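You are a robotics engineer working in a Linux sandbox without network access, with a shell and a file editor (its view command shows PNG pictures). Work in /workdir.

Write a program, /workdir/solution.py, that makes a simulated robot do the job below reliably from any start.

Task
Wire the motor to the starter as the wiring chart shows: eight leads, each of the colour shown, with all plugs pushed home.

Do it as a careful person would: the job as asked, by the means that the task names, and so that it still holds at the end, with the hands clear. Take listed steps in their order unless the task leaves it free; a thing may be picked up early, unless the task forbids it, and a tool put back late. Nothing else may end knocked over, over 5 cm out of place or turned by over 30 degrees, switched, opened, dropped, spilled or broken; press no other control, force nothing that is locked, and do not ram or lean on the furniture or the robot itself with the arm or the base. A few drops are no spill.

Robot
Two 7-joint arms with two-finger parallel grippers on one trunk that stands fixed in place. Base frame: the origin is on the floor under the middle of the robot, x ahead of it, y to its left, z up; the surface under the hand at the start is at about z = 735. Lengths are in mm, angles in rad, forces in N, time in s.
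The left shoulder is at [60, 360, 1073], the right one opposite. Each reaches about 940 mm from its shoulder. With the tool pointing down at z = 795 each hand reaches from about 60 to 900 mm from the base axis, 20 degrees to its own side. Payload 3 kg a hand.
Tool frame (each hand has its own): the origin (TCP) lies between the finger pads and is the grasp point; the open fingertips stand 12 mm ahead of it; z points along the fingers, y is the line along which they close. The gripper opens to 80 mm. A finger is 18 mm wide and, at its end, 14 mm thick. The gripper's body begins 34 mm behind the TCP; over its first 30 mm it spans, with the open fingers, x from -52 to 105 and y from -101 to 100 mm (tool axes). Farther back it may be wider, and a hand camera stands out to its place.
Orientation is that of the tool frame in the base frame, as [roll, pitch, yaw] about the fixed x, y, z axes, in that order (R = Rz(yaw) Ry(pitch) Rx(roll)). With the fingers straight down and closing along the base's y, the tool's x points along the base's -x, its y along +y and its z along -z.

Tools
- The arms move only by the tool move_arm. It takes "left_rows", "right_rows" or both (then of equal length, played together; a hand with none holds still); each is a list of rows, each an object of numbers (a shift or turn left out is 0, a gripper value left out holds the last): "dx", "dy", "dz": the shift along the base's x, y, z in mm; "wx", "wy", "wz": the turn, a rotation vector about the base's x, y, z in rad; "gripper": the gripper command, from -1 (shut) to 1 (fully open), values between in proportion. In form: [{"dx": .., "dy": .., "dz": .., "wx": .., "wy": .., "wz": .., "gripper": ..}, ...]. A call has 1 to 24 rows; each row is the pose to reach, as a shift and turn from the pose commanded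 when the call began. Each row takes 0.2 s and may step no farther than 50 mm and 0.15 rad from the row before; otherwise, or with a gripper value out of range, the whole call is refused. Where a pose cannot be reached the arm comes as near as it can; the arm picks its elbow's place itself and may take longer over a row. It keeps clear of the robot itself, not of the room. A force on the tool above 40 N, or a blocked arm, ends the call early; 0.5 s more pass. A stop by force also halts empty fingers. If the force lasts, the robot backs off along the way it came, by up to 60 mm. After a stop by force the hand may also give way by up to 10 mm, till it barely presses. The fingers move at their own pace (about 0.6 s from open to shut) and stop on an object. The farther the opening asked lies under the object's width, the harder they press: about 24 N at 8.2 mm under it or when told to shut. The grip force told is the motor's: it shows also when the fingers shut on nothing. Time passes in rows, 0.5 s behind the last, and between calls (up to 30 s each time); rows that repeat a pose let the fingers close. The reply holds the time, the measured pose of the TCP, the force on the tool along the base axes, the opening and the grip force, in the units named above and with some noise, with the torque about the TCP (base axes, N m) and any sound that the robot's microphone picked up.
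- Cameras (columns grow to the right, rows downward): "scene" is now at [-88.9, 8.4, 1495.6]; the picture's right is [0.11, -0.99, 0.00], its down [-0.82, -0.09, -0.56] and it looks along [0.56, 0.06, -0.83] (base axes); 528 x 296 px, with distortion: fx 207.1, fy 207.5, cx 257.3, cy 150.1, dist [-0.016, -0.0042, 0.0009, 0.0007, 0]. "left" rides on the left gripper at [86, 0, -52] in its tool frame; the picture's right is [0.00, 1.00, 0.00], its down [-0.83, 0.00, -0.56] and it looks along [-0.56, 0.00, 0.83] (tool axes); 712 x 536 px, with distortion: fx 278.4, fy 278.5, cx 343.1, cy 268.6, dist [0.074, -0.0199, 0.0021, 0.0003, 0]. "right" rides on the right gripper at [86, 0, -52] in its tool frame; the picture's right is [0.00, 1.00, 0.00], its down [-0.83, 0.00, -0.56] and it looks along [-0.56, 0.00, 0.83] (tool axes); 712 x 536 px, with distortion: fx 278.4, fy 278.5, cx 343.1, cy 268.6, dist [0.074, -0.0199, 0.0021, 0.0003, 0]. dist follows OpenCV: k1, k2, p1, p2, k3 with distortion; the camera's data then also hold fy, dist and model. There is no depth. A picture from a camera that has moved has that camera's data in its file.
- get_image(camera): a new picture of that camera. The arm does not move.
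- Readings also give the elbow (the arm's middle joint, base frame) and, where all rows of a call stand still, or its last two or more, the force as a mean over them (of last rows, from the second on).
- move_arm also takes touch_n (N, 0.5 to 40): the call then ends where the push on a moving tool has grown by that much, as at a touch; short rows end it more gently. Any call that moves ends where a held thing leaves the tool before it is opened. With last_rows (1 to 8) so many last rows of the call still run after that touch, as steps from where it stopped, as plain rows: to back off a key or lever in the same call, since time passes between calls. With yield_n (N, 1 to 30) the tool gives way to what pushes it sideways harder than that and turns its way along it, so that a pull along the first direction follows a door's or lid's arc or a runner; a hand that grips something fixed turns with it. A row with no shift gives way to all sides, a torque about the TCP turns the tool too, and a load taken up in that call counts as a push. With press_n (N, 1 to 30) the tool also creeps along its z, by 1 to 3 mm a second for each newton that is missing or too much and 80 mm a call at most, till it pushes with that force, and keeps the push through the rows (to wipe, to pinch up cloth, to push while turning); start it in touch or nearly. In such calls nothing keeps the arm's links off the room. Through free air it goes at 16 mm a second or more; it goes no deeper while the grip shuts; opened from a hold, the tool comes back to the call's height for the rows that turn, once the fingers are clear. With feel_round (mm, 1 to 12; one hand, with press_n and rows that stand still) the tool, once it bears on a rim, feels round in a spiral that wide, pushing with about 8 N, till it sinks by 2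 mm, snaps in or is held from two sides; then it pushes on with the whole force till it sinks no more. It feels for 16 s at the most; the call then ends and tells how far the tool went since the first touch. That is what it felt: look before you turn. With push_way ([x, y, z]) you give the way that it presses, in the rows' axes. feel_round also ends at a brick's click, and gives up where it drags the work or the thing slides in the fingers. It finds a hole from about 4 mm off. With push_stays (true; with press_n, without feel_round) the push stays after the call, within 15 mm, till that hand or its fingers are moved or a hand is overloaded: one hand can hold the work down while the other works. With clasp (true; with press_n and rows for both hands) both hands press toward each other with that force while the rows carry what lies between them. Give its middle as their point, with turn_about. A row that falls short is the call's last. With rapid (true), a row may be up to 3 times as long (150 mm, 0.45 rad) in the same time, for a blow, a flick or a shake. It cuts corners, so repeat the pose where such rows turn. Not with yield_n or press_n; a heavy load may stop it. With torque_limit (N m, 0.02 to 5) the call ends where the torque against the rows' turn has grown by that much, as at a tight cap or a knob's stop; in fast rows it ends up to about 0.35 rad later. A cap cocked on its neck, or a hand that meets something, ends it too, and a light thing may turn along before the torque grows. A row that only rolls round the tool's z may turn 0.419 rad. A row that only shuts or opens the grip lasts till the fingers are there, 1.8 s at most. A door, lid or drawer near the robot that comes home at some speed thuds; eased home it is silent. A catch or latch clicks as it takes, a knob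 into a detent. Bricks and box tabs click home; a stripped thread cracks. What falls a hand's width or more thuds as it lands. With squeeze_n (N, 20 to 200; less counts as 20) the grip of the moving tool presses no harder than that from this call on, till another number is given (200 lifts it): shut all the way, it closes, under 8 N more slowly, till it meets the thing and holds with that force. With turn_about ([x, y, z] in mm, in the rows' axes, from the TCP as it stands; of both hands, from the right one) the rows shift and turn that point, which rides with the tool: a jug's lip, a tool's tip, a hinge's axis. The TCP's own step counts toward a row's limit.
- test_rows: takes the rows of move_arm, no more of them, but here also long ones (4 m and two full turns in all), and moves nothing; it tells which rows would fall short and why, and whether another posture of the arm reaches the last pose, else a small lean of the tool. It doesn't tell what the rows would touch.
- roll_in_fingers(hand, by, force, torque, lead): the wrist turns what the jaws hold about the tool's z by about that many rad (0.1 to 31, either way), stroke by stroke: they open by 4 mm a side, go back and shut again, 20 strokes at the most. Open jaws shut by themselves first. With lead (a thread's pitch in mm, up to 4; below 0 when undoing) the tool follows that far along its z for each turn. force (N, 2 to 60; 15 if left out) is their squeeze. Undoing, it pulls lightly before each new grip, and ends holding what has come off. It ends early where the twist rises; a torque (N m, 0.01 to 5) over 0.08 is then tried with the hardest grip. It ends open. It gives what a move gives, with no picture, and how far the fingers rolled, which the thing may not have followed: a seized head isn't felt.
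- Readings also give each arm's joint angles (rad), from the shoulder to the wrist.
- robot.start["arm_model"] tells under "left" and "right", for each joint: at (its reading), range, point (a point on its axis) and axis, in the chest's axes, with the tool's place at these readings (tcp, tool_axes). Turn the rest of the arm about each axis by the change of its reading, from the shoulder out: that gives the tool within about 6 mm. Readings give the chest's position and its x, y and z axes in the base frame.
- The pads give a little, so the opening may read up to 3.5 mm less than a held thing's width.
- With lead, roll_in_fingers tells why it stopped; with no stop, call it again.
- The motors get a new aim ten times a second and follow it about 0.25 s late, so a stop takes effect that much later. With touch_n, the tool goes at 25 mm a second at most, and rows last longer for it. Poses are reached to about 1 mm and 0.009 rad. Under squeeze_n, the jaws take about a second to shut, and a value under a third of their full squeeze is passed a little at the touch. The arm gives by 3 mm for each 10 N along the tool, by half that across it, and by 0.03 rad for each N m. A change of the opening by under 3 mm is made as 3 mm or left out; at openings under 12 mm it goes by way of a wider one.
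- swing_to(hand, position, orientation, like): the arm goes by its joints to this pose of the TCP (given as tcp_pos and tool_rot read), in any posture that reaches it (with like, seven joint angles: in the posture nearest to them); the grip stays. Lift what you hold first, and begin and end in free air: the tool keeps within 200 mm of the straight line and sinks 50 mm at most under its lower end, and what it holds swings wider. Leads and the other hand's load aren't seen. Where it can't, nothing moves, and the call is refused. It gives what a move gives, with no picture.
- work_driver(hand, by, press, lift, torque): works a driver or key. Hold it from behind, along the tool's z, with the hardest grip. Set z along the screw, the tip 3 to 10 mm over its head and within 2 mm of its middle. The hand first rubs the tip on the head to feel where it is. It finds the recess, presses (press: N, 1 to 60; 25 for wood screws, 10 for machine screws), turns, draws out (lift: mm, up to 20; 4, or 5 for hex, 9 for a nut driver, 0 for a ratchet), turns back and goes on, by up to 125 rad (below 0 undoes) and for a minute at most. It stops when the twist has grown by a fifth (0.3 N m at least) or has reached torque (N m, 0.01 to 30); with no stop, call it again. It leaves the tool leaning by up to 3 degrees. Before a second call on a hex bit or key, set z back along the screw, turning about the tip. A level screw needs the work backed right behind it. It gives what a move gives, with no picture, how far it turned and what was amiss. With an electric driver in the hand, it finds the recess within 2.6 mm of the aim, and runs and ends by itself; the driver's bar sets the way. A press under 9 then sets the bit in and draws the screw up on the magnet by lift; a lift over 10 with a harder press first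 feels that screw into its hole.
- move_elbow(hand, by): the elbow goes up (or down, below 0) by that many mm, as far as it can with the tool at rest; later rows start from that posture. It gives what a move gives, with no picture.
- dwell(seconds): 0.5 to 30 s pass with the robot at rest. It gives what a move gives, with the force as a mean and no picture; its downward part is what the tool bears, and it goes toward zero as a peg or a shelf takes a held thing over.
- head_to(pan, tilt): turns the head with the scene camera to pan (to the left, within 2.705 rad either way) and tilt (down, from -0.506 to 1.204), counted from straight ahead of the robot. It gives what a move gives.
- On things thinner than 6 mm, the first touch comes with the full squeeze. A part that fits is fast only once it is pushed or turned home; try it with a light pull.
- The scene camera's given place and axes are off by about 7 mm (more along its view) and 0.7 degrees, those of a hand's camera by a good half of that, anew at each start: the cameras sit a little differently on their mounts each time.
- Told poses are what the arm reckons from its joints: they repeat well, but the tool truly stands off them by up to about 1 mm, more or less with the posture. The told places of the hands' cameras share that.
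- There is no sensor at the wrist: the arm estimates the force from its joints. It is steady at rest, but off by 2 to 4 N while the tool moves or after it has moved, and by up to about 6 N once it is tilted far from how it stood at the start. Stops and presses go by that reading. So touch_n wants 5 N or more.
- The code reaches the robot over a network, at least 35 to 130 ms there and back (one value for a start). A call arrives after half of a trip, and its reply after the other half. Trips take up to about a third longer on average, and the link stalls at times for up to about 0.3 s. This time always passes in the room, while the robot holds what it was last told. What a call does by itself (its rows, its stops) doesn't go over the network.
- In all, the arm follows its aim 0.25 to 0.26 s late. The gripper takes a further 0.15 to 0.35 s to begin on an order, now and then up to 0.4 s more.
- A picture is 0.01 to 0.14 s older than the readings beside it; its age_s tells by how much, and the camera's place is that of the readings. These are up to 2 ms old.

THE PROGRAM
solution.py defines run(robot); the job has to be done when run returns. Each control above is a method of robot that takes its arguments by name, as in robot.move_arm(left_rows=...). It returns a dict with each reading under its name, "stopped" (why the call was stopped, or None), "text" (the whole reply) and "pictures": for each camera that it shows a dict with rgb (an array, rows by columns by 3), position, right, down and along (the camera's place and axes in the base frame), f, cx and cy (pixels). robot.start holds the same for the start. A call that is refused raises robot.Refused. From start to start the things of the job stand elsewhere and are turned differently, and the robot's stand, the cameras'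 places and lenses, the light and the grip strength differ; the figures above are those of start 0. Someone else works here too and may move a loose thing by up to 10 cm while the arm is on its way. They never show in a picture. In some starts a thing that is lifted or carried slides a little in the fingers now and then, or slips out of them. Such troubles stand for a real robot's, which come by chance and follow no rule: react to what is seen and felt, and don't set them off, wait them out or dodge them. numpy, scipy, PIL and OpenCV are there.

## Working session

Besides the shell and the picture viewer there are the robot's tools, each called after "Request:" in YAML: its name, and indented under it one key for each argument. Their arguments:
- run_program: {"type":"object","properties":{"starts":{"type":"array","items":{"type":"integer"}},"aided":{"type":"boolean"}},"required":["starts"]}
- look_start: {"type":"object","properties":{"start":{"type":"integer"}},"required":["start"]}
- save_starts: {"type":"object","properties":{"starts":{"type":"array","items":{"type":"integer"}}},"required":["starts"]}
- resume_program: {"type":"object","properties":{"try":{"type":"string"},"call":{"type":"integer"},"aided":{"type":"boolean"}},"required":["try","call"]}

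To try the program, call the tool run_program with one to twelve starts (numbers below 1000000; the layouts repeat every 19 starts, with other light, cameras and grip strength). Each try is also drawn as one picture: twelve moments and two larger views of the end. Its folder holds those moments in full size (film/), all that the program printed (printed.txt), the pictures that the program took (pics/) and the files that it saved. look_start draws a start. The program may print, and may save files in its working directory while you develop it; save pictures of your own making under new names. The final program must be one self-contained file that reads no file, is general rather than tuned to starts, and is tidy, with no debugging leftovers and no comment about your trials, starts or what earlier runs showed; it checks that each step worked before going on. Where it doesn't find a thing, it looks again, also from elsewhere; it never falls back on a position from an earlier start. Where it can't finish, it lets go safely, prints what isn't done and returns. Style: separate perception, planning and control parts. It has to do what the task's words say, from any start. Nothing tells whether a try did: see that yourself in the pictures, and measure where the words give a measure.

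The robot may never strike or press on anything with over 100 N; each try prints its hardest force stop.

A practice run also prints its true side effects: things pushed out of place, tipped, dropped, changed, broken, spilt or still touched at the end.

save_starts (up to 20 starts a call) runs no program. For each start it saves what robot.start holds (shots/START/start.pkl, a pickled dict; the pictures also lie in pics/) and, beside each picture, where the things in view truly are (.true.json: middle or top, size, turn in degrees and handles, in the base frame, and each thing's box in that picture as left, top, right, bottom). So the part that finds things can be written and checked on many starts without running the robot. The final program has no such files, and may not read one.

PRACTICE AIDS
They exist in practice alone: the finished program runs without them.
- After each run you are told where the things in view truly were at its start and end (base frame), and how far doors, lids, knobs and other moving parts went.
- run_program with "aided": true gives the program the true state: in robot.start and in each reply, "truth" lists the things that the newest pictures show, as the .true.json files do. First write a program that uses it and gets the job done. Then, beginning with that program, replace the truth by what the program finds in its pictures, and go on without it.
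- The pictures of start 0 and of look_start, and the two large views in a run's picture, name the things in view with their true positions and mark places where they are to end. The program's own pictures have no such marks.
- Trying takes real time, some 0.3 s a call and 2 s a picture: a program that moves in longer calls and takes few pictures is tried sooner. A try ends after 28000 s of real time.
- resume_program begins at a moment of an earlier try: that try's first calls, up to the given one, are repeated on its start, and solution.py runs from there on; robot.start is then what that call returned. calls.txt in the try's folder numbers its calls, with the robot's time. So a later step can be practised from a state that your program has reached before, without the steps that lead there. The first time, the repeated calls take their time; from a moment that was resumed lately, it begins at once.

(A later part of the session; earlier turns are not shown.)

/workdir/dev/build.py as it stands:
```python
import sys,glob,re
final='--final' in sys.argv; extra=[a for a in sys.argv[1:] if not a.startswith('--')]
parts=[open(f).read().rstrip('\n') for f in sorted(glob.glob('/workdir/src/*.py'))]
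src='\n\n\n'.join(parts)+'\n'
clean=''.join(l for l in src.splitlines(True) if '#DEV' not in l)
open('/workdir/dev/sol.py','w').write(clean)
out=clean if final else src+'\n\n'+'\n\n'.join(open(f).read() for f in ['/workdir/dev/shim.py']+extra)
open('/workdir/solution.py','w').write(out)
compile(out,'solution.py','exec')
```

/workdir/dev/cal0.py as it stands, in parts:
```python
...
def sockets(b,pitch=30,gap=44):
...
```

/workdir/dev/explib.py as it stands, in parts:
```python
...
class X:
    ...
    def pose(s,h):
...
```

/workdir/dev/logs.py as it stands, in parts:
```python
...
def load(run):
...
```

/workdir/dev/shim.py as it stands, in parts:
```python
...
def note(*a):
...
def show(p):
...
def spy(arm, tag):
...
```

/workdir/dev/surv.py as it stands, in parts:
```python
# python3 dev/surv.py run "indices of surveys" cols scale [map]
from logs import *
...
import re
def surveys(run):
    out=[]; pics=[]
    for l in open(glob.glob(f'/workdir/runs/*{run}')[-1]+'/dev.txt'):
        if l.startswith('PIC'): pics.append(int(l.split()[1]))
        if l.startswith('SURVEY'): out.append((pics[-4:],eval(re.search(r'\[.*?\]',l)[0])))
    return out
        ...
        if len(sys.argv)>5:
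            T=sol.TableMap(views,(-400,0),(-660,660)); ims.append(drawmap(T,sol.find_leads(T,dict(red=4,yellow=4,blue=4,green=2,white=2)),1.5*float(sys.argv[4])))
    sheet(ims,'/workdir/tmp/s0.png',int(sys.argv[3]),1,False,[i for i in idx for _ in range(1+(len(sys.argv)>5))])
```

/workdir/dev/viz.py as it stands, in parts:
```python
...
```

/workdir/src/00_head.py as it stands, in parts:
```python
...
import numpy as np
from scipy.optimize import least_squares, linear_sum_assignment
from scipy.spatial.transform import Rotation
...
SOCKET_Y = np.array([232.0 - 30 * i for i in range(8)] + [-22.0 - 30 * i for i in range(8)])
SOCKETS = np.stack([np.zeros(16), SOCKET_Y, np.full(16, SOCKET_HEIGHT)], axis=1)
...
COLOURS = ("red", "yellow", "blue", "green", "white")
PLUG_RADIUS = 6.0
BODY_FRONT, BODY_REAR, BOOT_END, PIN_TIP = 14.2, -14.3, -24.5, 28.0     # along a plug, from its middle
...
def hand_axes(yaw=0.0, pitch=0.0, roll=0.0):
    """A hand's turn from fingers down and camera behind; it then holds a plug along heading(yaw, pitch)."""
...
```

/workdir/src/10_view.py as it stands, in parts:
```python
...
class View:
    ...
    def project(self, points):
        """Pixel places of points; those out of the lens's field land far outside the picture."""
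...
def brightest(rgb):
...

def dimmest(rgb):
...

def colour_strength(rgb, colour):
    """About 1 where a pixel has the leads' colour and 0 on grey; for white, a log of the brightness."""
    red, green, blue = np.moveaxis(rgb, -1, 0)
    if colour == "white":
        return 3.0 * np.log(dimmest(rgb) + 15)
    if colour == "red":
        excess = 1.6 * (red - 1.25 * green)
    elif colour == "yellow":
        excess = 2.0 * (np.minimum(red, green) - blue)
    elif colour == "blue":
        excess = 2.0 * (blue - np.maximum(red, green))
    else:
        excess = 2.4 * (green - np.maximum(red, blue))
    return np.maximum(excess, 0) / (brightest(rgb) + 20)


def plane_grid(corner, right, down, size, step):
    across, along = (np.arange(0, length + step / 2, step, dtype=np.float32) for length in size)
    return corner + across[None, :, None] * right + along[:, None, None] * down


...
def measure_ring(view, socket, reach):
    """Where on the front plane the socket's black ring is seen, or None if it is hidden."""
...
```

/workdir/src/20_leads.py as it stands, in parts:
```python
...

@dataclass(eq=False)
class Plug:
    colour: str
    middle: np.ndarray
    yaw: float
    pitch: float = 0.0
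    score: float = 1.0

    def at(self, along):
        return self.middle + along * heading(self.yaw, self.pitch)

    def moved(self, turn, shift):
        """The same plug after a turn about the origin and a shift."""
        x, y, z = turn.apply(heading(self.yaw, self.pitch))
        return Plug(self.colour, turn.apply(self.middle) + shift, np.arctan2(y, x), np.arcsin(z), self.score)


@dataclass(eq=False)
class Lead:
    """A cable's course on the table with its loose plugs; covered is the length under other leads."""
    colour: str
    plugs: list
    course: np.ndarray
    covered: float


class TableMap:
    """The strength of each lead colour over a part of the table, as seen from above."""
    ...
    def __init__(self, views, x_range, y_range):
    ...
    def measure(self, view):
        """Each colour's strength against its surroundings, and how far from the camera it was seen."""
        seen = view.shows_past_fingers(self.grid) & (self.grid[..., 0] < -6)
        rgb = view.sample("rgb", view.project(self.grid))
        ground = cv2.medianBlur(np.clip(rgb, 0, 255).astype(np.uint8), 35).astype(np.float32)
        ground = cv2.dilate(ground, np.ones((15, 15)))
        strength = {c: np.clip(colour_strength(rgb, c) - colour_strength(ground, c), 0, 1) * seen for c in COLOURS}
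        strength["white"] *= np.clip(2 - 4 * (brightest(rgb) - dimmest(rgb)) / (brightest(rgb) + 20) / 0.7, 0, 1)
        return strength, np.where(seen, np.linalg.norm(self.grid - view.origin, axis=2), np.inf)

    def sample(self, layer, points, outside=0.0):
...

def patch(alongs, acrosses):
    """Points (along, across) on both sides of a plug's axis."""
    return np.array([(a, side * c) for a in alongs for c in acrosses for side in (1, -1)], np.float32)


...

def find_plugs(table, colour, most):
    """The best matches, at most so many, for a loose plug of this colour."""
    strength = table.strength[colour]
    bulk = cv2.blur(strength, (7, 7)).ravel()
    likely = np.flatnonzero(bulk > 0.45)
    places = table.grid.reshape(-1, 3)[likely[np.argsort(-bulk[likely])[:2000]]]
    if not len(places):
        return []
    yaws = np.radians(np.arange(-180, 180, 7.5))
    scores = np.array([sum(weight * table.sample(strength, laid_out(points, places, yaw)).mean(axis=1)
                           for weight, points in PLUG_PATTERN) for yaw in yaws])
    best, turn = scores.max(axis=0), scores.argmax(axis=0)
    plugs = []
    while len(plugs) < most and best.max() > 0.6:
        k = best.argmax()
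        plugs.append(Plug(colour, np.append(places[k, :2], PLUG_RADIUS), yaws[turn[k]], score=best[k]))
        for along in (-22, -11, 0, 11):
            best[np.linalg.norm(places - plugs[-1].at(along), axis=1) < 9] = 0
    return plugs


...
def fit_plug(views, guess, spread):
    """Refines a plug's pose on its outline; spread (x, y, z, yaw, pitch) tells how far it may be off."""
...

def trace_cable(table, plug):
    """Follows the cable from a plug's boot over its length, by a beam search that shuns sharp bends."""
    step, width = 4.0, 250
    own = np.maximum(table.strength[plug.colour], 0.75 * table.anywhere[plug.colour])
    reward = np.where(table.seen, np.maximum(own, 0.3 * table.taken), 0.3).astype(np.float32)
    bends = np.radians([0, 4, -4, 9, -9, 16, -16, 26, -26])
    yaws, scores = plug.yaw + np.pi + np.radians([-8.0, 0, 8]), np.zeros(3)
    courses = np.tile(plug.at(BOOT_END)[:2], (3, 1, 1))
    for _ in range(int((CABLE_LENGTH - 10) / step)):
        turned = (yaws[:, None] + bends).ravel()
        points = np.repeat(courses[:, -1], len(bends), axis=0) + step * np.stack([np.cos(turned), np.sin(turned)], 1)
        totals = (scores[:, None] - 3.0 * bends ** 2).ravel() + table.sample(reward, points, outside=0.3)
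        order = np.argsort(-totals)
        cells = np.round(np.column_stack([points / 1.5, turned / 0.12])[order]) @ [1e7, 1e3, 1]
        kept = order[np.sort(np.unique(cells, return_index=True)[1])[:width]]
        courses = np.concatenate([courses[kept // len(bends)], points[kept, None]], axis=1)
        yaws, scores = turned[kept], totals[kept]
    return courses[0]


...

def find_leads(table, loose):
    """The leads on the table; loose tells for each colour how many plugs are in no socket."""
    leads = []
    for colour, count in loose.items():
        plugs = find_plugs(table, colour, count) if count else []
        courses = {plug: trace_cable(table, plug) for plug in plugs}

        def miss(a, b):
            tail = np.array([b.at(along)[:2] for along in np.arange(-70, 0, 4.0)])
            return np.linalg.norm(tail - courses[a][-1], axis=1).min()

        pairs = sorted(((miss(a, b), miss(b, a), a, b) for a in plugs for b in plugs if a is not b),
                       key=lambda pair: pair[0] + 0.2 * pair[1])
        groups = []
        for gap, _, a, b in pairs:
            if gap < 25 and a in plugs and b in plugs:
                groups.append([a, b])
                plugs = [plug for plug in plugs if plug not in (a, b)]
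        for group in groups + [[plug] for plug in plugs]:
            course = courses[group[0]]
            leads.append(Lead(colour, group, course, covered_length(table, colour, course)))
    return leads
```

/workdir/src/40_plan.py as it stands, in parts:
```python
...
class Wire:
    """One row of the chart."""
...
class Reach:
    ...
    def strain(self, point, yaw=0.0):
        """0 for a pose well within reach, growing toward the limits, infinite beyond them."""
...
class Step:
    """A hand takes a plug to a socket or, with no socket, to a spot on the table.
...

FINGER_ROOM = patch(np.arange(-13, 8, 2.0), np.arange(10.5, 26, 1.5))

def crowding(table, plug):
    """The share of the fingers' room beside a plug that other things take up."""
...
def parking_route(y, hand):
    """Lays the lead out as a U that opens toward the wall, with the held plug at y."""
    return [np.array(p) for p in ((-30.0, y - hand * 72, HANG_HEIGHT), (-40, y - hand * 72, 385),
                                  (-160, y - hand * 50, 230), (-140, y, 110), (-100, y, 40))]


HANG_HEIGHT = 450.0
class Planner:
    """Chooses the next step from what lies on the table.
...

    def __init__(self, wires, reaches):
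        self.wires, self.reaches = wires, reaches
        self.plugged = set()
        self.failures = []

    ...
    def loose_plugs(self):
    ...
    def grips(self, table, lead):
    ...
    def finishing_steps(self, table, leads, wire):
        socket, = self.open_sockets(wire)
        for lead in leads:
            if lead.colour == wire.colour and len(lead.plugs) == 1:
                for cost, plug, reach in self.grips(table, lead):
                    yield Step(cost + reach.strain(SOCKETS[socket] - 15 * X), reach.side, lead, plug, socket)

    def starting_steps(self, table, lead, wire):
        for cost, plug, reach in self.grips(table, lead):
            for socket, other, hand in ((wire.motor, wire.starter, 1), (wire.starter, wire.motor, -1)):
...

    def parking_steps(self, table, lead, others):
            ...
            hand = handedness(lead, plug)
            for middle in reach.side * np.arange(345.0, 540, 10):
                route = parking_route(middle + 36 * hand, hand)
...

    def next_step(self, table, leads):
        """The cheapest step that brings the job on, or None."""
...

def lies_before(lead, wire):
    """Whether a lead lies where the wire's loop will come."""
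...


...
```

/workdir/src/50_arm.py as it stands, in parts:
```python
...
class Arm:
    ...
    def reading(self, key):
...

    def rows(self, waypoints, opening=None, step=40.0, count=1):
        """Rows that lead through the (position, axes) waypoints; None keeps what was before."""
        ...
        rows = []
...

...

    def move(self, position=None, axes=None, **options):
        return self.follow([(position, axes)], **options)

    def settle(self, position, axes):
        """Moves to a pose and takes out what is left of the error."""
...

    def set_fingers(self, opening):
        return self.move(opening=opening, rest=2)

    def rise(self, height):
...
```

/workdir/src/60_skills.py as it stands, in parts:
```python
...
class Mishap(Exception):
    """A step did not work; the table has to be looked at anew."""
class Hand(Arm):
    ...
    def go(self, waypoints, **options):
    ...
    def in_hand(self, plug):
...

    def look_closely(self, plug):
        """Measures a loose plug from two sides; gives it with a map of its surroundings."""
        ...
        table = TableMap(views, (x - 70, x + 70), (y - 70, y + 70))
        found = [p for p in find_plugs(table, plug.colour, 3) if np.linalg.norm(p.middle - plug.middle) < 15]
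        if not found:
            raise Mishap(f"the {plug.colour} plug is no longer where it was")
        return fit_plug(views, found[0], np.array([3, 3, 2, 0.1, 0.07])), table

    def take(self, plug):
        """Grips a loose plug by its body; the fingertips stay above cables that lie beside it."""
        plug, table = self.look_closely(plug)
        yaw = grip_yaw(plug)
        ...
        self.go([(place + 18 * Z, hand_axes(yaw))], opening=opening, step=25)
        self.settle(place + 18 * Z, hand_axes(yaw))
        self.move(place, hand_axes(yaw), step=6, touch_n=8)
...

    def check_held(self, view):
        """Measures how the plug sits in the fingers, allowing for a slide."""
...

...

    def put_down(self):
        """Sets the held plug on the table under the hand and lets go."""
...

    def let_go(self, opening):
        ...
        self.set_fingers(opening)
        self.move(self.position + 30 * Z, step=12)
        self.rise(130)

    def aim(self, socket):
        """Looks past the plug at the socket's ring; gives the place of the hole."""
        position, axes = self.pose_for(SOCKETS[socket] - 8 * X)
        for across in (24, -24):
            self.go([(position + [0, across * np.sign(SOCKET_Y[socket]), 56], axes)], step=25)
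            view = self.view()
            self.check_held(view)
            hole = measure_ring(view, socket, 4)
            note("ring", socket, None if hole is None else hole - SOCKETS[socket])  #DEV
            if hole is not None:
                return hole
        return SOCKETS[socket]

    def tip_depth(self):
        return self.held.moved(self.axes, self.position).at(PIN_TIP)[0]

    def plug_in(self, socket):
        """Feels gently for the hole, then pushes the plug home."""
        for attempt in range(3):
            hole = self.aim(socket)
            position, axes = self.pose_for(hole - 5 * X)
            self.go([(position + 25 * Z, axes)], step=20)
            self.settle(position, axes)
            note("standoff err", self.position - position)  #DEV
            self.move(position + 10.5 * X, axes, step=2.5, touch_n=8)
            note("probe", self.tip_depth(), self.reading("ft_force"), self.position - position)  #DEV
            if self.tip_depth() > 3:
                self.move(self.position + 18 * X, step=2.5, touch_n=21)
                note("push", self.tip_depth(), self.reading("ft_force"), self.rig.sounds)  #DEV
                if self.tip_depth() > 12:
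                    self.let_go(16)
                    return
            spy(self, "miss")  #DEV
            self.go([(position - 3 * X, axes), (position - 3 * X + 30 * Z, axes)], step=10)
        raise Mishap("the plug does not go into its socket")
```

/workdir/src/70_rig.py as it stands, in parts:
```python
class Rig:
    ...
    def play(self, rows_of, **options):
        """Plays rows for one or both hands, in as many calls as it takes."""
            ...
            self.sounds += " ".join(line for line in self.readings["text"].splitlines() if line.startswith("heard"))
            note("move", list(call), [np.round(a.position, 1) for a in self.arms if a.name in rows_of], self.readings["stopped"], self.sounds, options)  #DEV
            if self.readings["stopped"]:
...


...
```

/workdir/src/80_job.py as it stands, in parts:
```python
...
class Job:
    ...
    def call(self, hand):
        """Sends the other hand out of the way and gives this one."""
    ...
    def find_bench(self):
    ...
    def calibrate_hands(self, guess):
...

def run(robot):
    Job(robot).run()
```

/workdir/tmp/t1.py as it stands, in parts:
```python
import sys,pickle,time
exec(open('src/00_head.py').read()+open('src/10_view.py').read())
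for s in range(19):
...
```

View /workdir/tmp/s0.png

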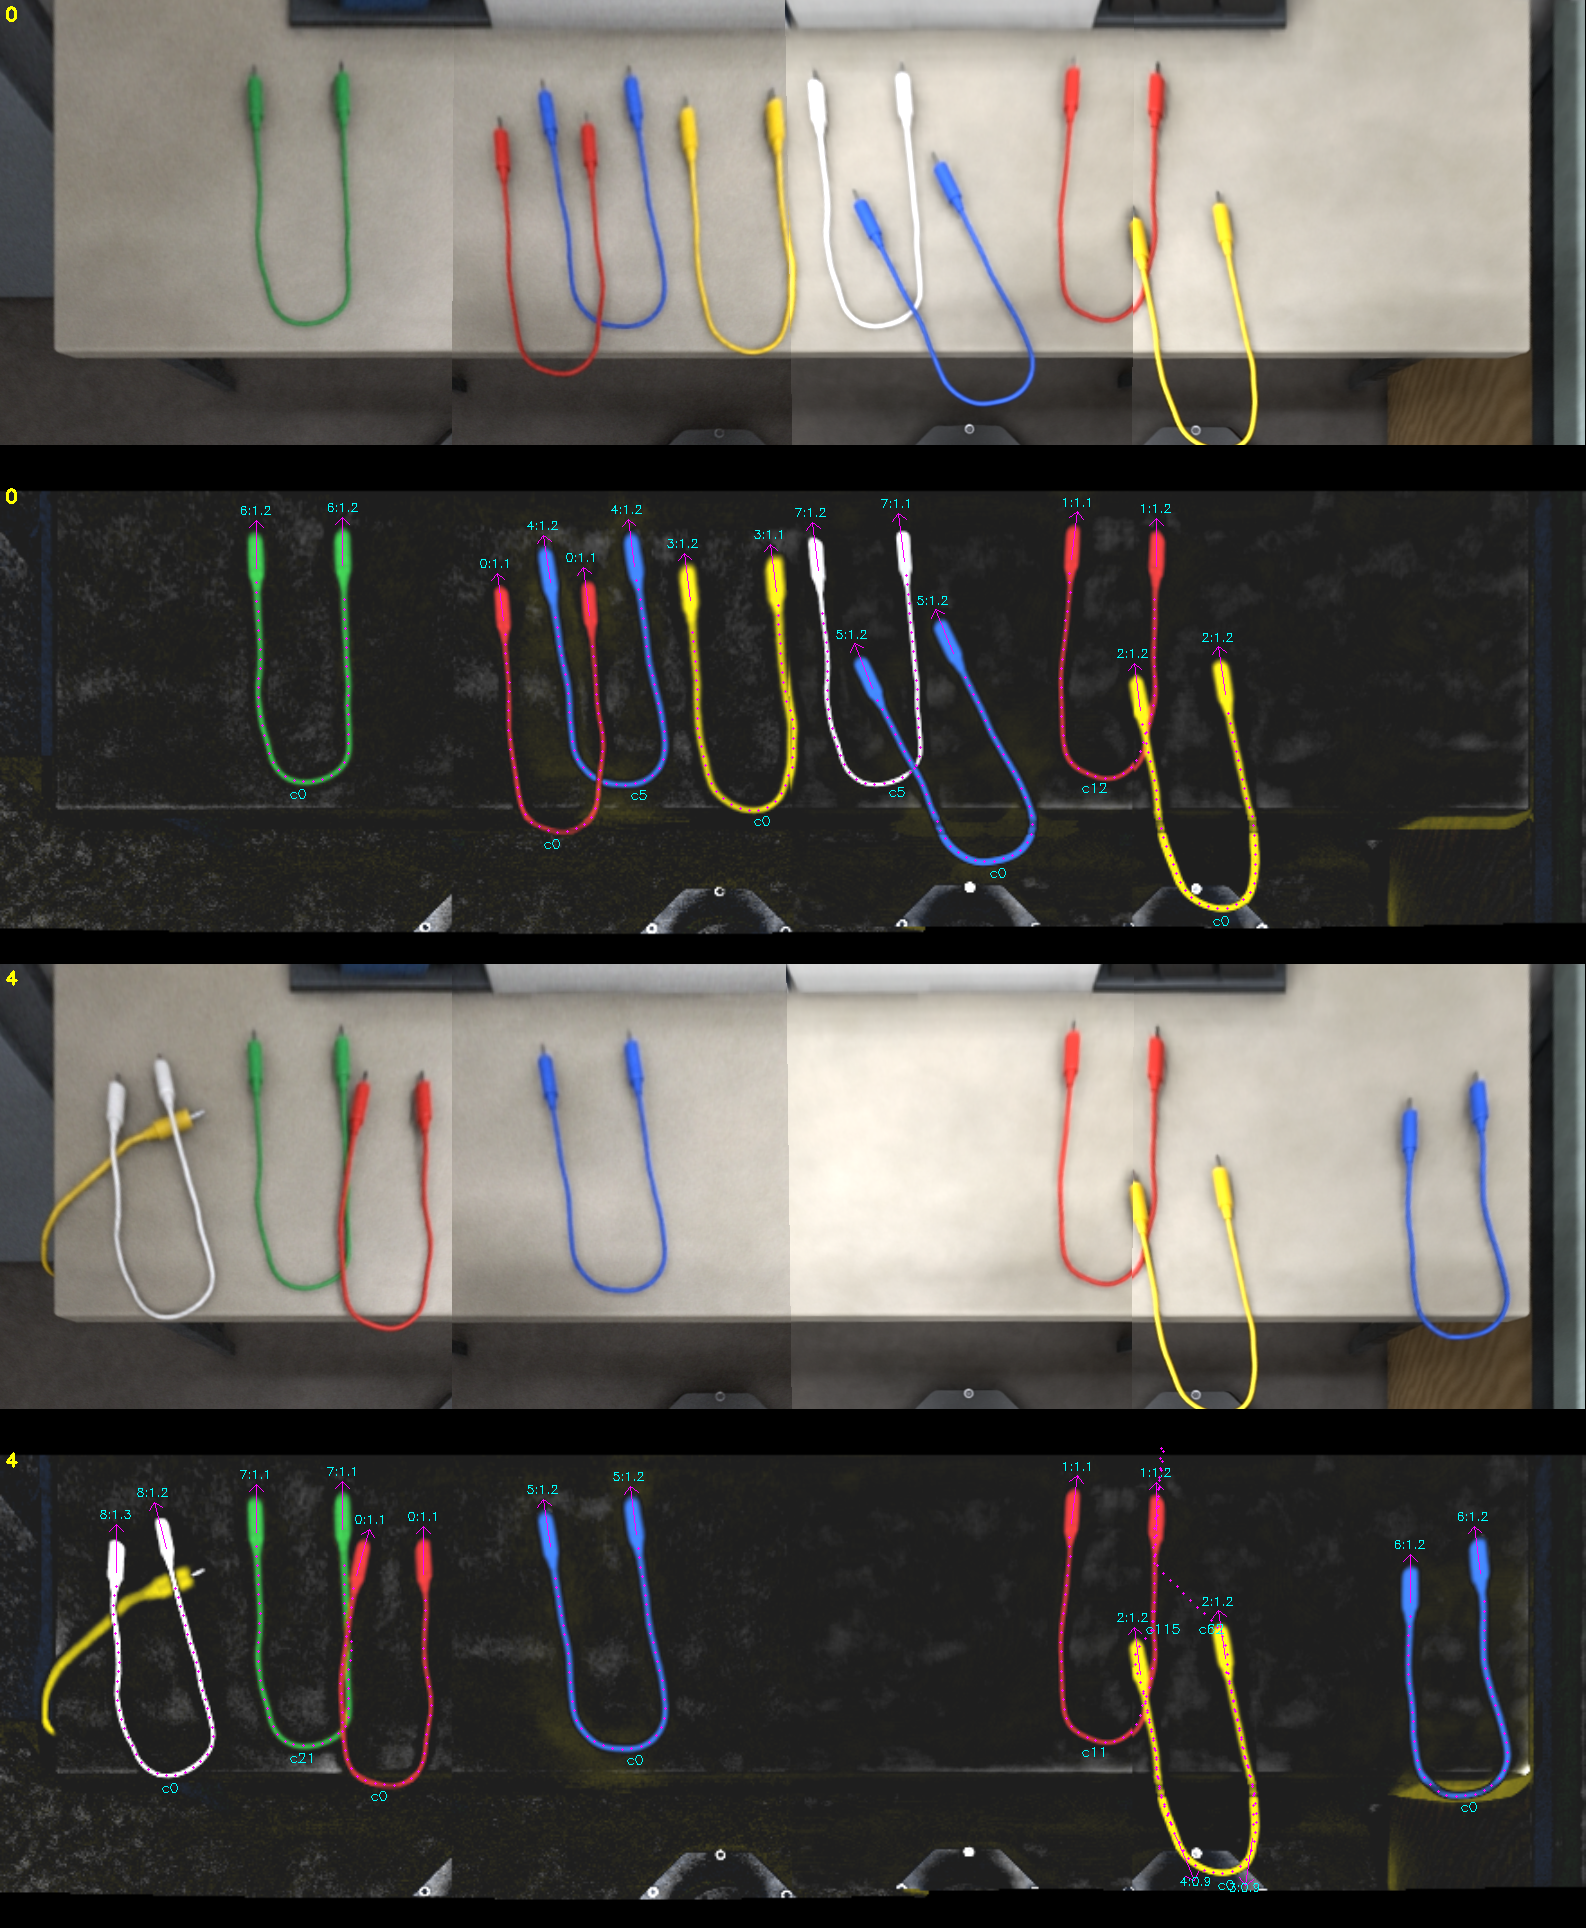

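```bash
cd /workdir && python3 - <<'E'
def sub(f,a,b):
    s=open(f).read(); assert s.count(a)==1,(f,a,s.count(a)); open(f,'w').write(s.replace(a,b))
def between(f,a,b,new):
    s=open(f).read(); i=s.index(a); j=s.index(b,i) if b else len(s); open(f,'w').write(s[:i]+new+s[j:])
between('src/10_view.py','def colour_strength','def plane_grid','''def colour_excess(rgb, colour):
    """How much more of a lead's colour a pixel has than grey; for white, how much light of all kinds."""
    red, green, blue = np.moveaxis(rgb, -1, 0)
    if colour == "red":
        return 1.6 * (red - 1.25 * green)
    if colour == "yellow":
        return 2.0 * (np.minimum(red, green) - blue)
    if colour == "blue":
        return 2.0 * (blue - np.maximum(red, green))
    if colour == "green":
        return 2.4 * (green - np.maximum(red, blue))
    return dimmest(rgb)


def colour_strength(rgb, colour):
    """A measure that is about 1 higher on a lead of this colour than on the table, in any light."""
    if colour == "white":
        return 3.0 * np.log(dimmest(rgb) + 15)
    return np.maximum(colour_excess(rgb, colour), 0) / (brightest(rgb) + 20)


''')
between('src/20_leads.py','        ground = cv2.dilate','        return strength, np.where','''        strength = {}
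        for colour in COLOURS:
            behind = cv2.dilate(ground, np.ones((15, 15))) if colour == "white" else ground
            excess = np.maximum(colour_excess(rgb, colour) - colour_excess(behind, colour), 0)
            share = np.minimum(1.4 * excess / (cv2.dilate(excess, np.ones((5, 5))) + 1), 1)
            strength[colour] = np.clip(colour_strength(rgb, colour) - colour_strength(behind, colour), 0, 1) * share * seen
        strength["white"] *= np.clip(2 - 5.7 * (brightest(rgb) - dimmest(rgb)) / (brightest(rgb) + 20), 0, 1)
''')
sub('src/20_leads.py','def patch(alongs','''@dataclass
class TableTop:
    """Where the table's front, left and right edges are."""
    front: float
    left: float
    right: float

    def bears(self, points, margin=0.0):
        x, y = points[..., 0], points[..., 1]
        return (x > self.front + margin) & (y < self.left - margin) & (y > self.right + margin)


def find_table_top(views):
    """Finds the edges as the first sharp drop in brightness on the way out from the sockets."""
    def edge(start, outward, sideways, length):
        grid = plane_grid(start, outward, sideways, (length, 150), 2.0)
        view = min(views, key=lambda v: np.linalg.norm(v.origin - grid.mean(axis=(0, 1))))
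        profile = np.median(np.log(view.sample("grey", view.project(grid)) + 10), axis=0)
        drop = profile[:-4] - profile[4:]
        return start + outward * 2.0 * (np.argmax(drop > 0.5 * drop.max()) + 3)

    return TableTop(np.median([edge(np.array([-150.0, y, 0]), -X, Y, 230)[0] for y in (-500, -220, 70, 350)]),
                    edge(np.array([-200.0, 420, 0]), Y, X, 300)[1], edge(np.array([-200.0, -420, 0]), -Y, X, 300)[1])


def patch(alongs''')
sub('src/20_leads.py','''def find_plugs(table, colour, most):''','''def find_plugs(table, top, colour, most):''')
sub('src/20_leads.py','''    likely = np.flatnonzero(bulk > 0.45)''','''    likely = np.flatnonzero((bulk > 0.42) & top.bears(table.grid, -5).ravel())''')
sub('src/20_leads.py','def find_leads(table, loose):','def find_leads(table, top, loose):')
sub('src/20_leads.py','find_plugs(table, colour, count)','find_plugs(table, top, colour, count)')
sub('src/20_leads.py','def trace_cable','''def fit_lying_plug(views, guess):
    """A loose plug's pose; it counts as lying flat unless the pictures clearly show otherwise."""
    raised = fit_plug(views, guess, np.array([4, 3, 2.5, 0.1, 0.1]))
    if raised.middle[2] > PLUG_RADIUS + 1.6 or abs(raised.pitch) > 0.05:
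        return raised
    flat = Plug(guess.colour, np.append(raised.middle[:2], PLUG_RADIUS), raised.yaw)
    return fit_plug(views, flat, np.array([2, 2, 1e-3, 0.05, 1e-4]))


def fit_seated_plug(view, colour, socket):
    """The plug in a socket, measured along the socket's axis."""
    guess = Plug(colour, SOCKETS[socket] - (BODY_FRONT + 2) * X, 0.0)
    return fit_plug([view], guess, np.array([4, 0.7, 0.4, 0.015, 0.015]))


def trace_cable''')
# arm
between('src/50_arm.py','    def rows(','    def move(','''    def rows(self, waypoints, opening=None, step=40.0, sway=1):
        """Rows that lead through the (position, axes) waypoints; None keeps what was before.

        Each row is the mean of sway successive ones: a load that swings with that period stays calm.
        """
        start, start_axes = self.position, self.axes
        here, here_axes = start, start_axes
        path = [np.zeros(6)] * (sway - 1)
        for there, there_axes in waypoints:
            there = here if there is None else np.asarray(there, float)
            there_axes = here_axes if there_axes is None else there_axes
            turn = (there_axes * here_axes.inv()).as_rotvec()
            count = int(np.ceil(max(np.linalg.norm(there - here) / step, np.linalg.norm(turn) / 0.13, 1)))
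            for part in np.arange(1, count + 1) / count:
                shift = here + part * (there - here) - start
                turned = Rotation.from_rotvec(part * turn) * here_axes * start_axes.inv()
                path.append(self.calibration.turn.apply([shift, turned.as_rotvec()]).ravel())
            here, here_axes = there, there_axes
        path += path[-1:] * (sway - 1)
        gripper = {} if opening is None else {"gripper": float(np.clip(opening / 40 - 1, -1, 1))}
        return [dict(zip(("dx", "dy", "dz", "wx", "wy", "wz"), np.mean(path[k:k + sway], axis=0).tolist()), **gripper)
                for k in range(len(path) - sway + 1)]

    def follow(self, waypoints, opening=None, step=40.0, sway=1, rest=0, **options):
        """Moves through the waypoints; tells whether nothing stopped the hand on its way."""
        rows = self.rows(waypoints, opening, step, sway)
        return self.rig.play({self.name: rows + rows[-1:] * rest}, **options)

''')
between('src/50_arm.py','    def settle(','    def set_fingers','''    def settle(self, position, axes, tolerance):
        """Takes out what is left of the error after a move to this pose."""
        for _ in range(3):
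            if np.linalg.norm(self.position - position) > tolerance:
                self.move(position, axes, step=20.0)

''')
# plan
sub('src/40_plan.py','''    return [np.array(p) for p in ((-30.0, y - hand * 72, HANG_HEIGHT), (-40, y - hand * 72, 385),
                                  (-160, y - hand * 50, 230), (-140, y, 110), (-100, y, 40))]''','''    return [np.array(p) for p in ((-30.0, y - hand * 72, HANG_HEIGHT), (-35, y - hand * 72, 385),
                                  (-150, y - hand * 50, 230), (-125, y, 110), (-85, y, 40))]''')
sub('src/40_plan.py','''    def __init__(self, wires, reaches):
        self.wires, self.reaches = wires, reaches''','''    def __init__(self, wires, reaches, top):
        self.wires, self.reaches, self.top = wires, reaches, top''')
sub('src/40_plan.py','''            for middle in reach.side * np.arange(345.0, 540, 10):''','''            edge = self.top.left if reach.side > 0 else -self.top.right
            for middle in reach.side * np.arange(edge - (85 if hand == reach.side else 115), 325, -10):''')
between('src/40_plan.py','        for lead in leads:\n            if lead.colour == wire.colour and len','    def starting_steps','''        outlet = SOCKETS[wire.motor + wire.starter - socket, :2] - [20, 0]
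        for lead in leads:
            if lead.colour == wire.colour and len(lead.plugs) == 1 \\
                    and np.linalg.norm(lead.course[40:] - outlet, axis=1).min() < 45:
                for cost, plug, reach in self.grips(table, lead):
                    yield Step(cost + reach.strain(SOCKETS[socket] - 15 * X), reach.side, lead, plug, socket)

''')
sub('src/40_plan.py','''def lies_before''','''def spare_spot(table, near):
    """A bare place near a point where a held plug can be put down."""
    spots = [np.array([x, near[1] + y, PLUG_RADIUS]) for x in range(-190, -69, 20) for y in range(-60, 61, 20)]
    return min(spots, key=lambda spot: 2000 * crowding(table, Plug("", spot, 0.0)) + np.linalg.norm(spot - near))


def lies_before''')
# skills
f='src/60_skills.py'
sub(f,'def look_closely(self, plug):','def look_closely(self, plug, top):')
sub(f,'find_plugs(table, plug.colour, 3)','find_plugs(table, top, plug.colour, 3)')
sub(f,'fit_plug(views, found[0], np.array([3, 3, 2, 0.1, 0.07])), table','fit_lying_plug(views, found[0]), table')
sub(f,'def take(self, plug):','def take(self, plug, top):')
sub(f,'self.look_closely(plug)','self.look_closely(plug, top)')
sub(f,'self.settle(place + 18 * Z, hand_axes(yaw))','self.settle(place + 18 * Z, hand_axes(yaw), 1.0)')
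between(f,'    def check_held','    def put_down','''    def measure_held(self, view):
        """How the plug sits in the fingers; a slide since the grip is taken over."""
        expected = self.held.moved(self.axes, self.position)
        firm = fit_plug([view], expected, np.array([1.0, 2.0, 0.7, 0.015, 0.02]))
        slid = fit_plug([view], expected, np.array([5.0, 2.0, 3.5, 0.03, 0.2]))
        note("held", show(self.held), "| firm", show(self.in_hand(firm)), "| slid", show(self.in_hand(slid)))  #DEV
        if slid.score < firm.score + 0.08:
            return self.in_hand(firm)
        self.held = self.in_hand(slid)
        return self.held

    def carry(self, lead, route):
        """Lifts the whole lead off the table and lets it down again along the route."""
        far_end = max(lead.course[[0, -1]], key=lambda end: np.linalg.norm(end - self.position[:2]))
        above = np.array([np.clip(far_end[0] + 60, -160, -40), far_end[1], HANG_HEIGHT])
        self.go([(self.position + 30 * Z, None)], step=15)
        self.go([(above, hand_axes())], step=30, sway=3)
        self.go([(route[0], hand_axes())], step=42, sway=6)
        spy(self, "hang")  #DEV
        self.go([(point, None) for point in route[1:]], step=26)

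''')
between(f,'    def aim(',None,'''    def aim(self, socket):
        """Looks past the plug at the socket's ring; gives the plug in the hand and the place of the hole."""
        position, axes = holding_pose(self.held, SOCKETS[socket] - 8 * X)
        for across in (26, -26):
            self.go([(position + [0, across * np.sign(SOCKET_Y[socket]), 58], axes)], step=25, rest=1)
            view = self.view()
            plug = self.measure_held(view)
            hole = measure_ring(view, socket, 3)
            note("ring", socket, None if hole is None else hole - SOCKETS[socket])  #DEV
            if hole is not None:
                return plug, hole
        return plug, SOCKETS[socket]

    def plug_in(self, socket):
        """Feels gently for the hole, then pushes the plug home and lets go."""
        for attempt in range(3):
            plug, hole = self.aim(socket)
            position, axes = holding_pose(plug, hole - 5 * X)

            def depth():
                return plug.moved(self.axes, self.position).at(PIN_TIP)[0]

            self.go([(position + 25 * Z, axes), (position, axes)], step=15)
            self.settle(position, axes, 0.6)
            note("standoff err", self.position - position)  #DEV
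            self.move(position + 10.5 * X, axes, step=3.5, touch_n=8)
            note("probe", depth(), self.reading("ft_force"), self.position - position)  #DEV
            if depth() < 3 and attempt:
                spy(self, "miss")  #DEV
                self.move(rest=2, press_n=10, feel_round=6, push_way=self.calibration.turn.apply(X).tolist())
                note("feel", depth(), self.position - position, self.rig.readings["text"][:300].splitlines()[:2])  #DEV
            if depth() > 3:
                self.move(self.position + (22.5 - depth()) * X, step=3, touch_n=28)
                note("push", depth(), self.reading("ft_force"), self.rig.sounds)  #DEV
                if depth() > 12:
                    self.let_go(16)
                    return
            spy(self, "miss")  #DEV
            self.go([(position - 3 * X, axes), (position - 3 * X + 30 * Z, axes)], step=10)
        raise Mishap("the plug does not go into its socket")

    def standing_out(self, socket, colour):
        """How far the plug in a socket stands out from home; infinite if none is seen there."""
        self.move([-45, SOCKET_Y[socket], 110], hand_axes(), opening=60, rest=1)
        plug = fit_seated_plug(self.view(), colour, socket)
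        note("seated", socket, show(plug))  #DEV
        return -plug.at(BODY_FRONT)[0] if plug.score > 0.3 else np.inf
''')
sub(f,'''        self.move(self.position + 30 * Z, step=12)
        self.rise(130)''','''        self.move(self.position + 30 * Z, step=12)
        self.rise(110)''')
sub('src/40_plan.py','FINGER_ROOM =','''def holding_pose(held, tip):
    """The hand's pose that holds a plug level, along x, with its pin's tip at this place."""
    axes = hand_axes(held.yaw, held.pitch).inv()
    return tip - axes.apply(held.at(PIN_TIP)), axes


FINGER_ROOM =''')
f='src/80_job.py'
between(f,'    def survey','def run(robot)','''    def overview(self):
        """Pictures of the whole table, each hand looking at its own half."""
        views = []
        for y in (420.0, 150.0):
            poses = {hand: np.array([-245.0, hand.side * y, 245.0]) for hand in self.rig.arms}
            rows = {hand.name: hand.rows([(pose, hand_axes())], opening=80) for hand, pose in poses.items()}
            self.rig.play(rows)
            views += [hand.view() for hand in self.rig.arms]
        return views

    def carry_out(self, step, table):
        hand = self.call(self.rig.left if step.side > 0 else self.rig.right)
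        try:
            hand.take(step.plug, self.planner.top)
            if step.route:
                hand.carry(step.lead, step.route)
            else:
                hand.go([(hand.position + 30 * Z, None), (np.append(hand.position[:2], 100), None)], step=15)
            if step.socket is None:
                hand.put_down()
            else:
                hand.plug_in(step.socket)
                note("out", hand.standing_out(step.socket, step.plug.colour))  #DEV
                self.planner.plugged.add(step.socket)
        except Mishap as mishap:
            print(mishap)
            note("MISHAP", mishap)  #DEV
            self.planner.failures.append(step.plug.middle)
            if hand.held and hand.gap > 7:
                spot = spare_spot(table, np.array([-120, hand.position[1], 0]))
                hand.move(spot + 60 * Z, hand_axes(), step=25)
                hand.put_down()
            hand.let_go(30)

    def run(self):
        self.calibrate_hands(self.find_bench())
        self.call(self.rig.left).move([-200, 0, 290], hand_axes(pitch=np.radians(60)))
        self.rig.left.view()
        wires = [Wire(*row) for row in (("red", 0, 8), ("yellow", 1, 9), ("blue", 2, 10), ("yellow", 3, 12), ("blue", 4, 13), ("red", 5, 11), ("green", 6, 14), ("white", 7, 15))]
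        views = self.overview()
        self.planner = Planner(wires, [hand.reach for hand in self.rig.arms], find_table_top(views))
        note(self.planner.top)  #DEV
        idle = 0
        while len(self.planner.failures) < 5 and idle < 2:
            table = TableMap(views, (-400, 0), (-660, 660))
            leads = find_leads(table, self.planner.top, self.planner.loose_plugs())
            note("SURVEY", sorted(self.planner.plugged), [(l.colour, len(l.plugs), l.covered) for l in leads])  #DEV
            if len(self.planner.plugged) == 16:
                break
            step = self.planner.next_step(table, leads)
            if step is None:
                idle += 1
            else:
                note("STEP", step.side, show(step.plug), "->", step.socket, step.route[-1:] , "cost", step.cost)  #DEV
                self.carry_out(step, table)
            views = self.overview()
        print(len(self.planner.plugged), "plugs are in")


''')
sub('dev/surv.py',"sol.find_leads(T,dict","sol.find_leads(T,sol.find_table_top(views),dict")
sub('src/70_rig.py','self.readings["stopped"], self.sounds, options)','(self.readings["stopped"] or "")[:90], self.sounds, options, self.readings["time_s"])')
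E
python3 dev/build.py; python3 dev/surv.py 012_start0 "(4,)" 1 1.2 map; python3 - <<'E'
import sys; sys.path.insert(0,'/workdir/dev')
from surv import *
for r in ('012_start0','012_start12'):
    L=load(r); S=surveys(r)
    for i in (0,5): print(sol.find_table_top([view(L[k]) for k in S[i][0]]))
E
```

```text
TableTop(front=np.float64(-273.0), left=np.float64(442.0), right=np.float64(-618.0))
TableTop(front=np.float64(-275.0), left=np.float64(442.0), right=np.float64(-618.0))
TableTop(front=np.float64(-273.0), left=np.float64(616.0), right=np.float64(-620.0))
TableTop(front=np.float64(-272.0), left=np.float64(618.0), right=np.float64(-618.0))
```

View /workdir/tmp/s0.png

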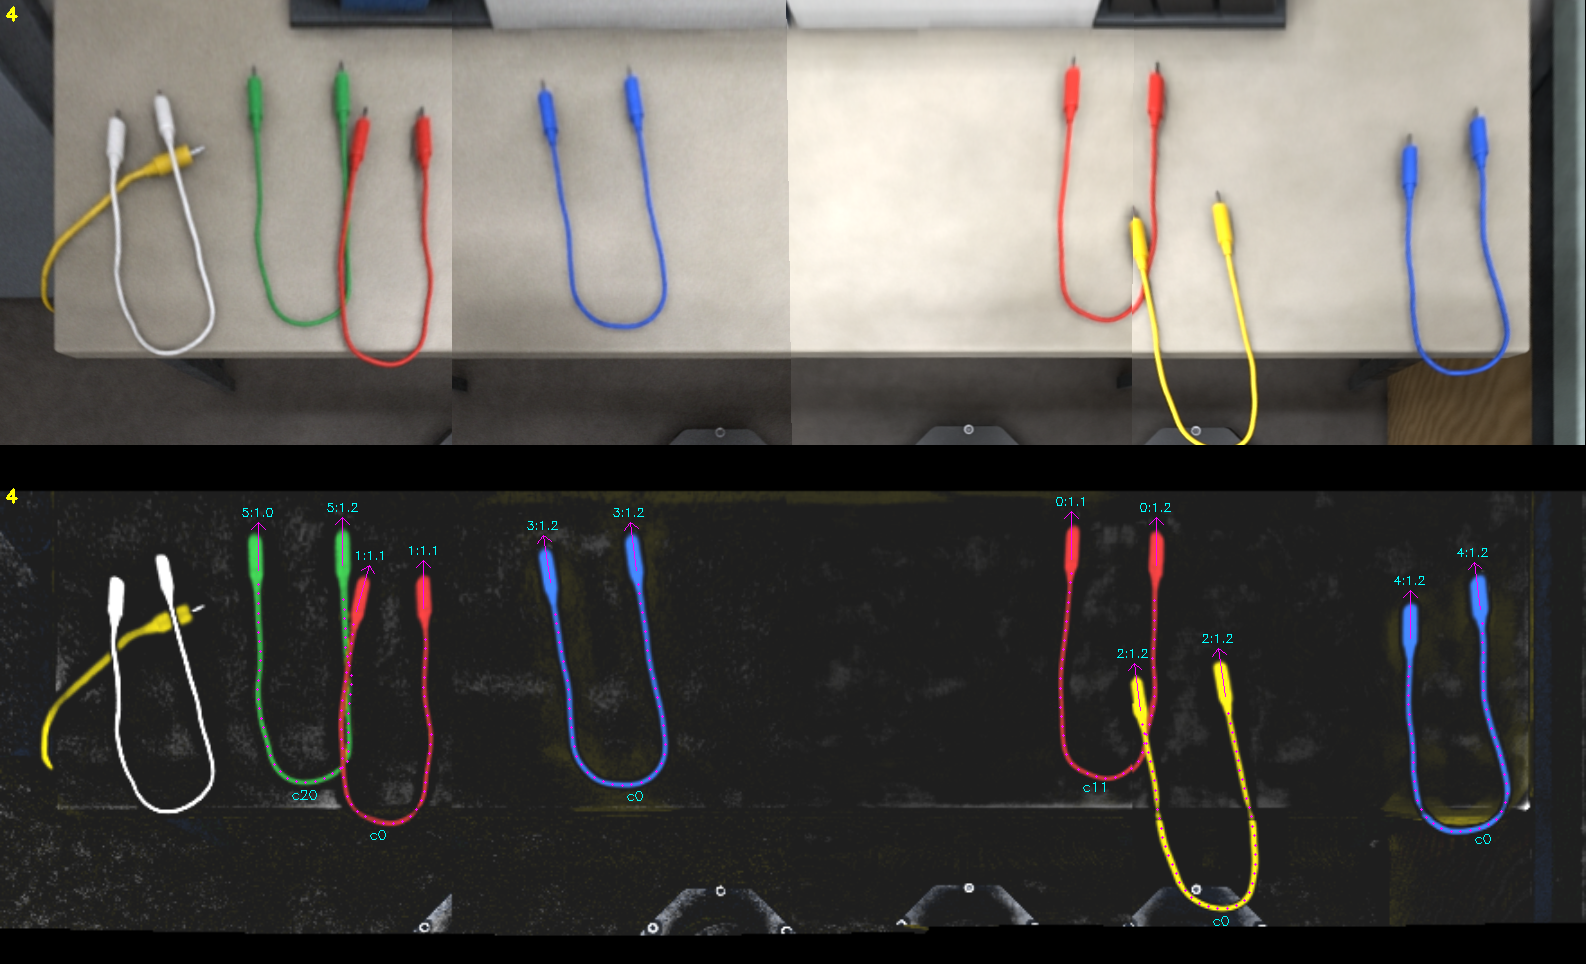

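```bash
cd /workdir && cat > dev/ed.py <<'E'
def sub(f,a,b):
    s=open(f).read(); assert s.count(a)==1,(f,a,s.count(a)); open(f,'w').write(s.replace(a,b))
def between(f,a,b,new):
    s=open(f).read(); i=s.index(a); j=s.index(b,i) if b else len(s); open(f,'w').write(s[:i]+new+s[j:])
E
python3 - <<'E'
import sys; sys.path.insert(0,'dev')
from ed import *
sub('src/20_leads.py','''        drop = profile[:-4] - profile[4:]''','''        profile = median_filter(profile, 21, mode="nearest")
        drop = profile[:-4] - profile[4:]''')
sub('src/00_head.py','from scipy.optimize','from scipy.ndimage import median_filter\nfrom scipy.optimize')
E
python3 dev/build.py;  python3 - <<'E'
import sys; sys.path.insert(0,'/workdir/dev')
from surv import *
for r in ('012_start0','012_start12'):
    L=load(r); S=surveys(r)
    for i in (0,5): print(sol.find_table_top([view(L[k]) for k in S[i][0]]))
E
```

```text
TableTop(front=np.float64(-275.0), left=np.float64(618.0), right=np.float64(-616.0))
TableTop(front=np.float64(-276.0), left=np.float64(618.0), right=np.float64(-616.0))
TableTop(front=np.float64(-274.0), left=np.float64(616.0), right=np.float64(-618.0))
TableTop(front=np.float64(-275.0), left=np.float64(618.0), right=np.float64(-618.0))
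```

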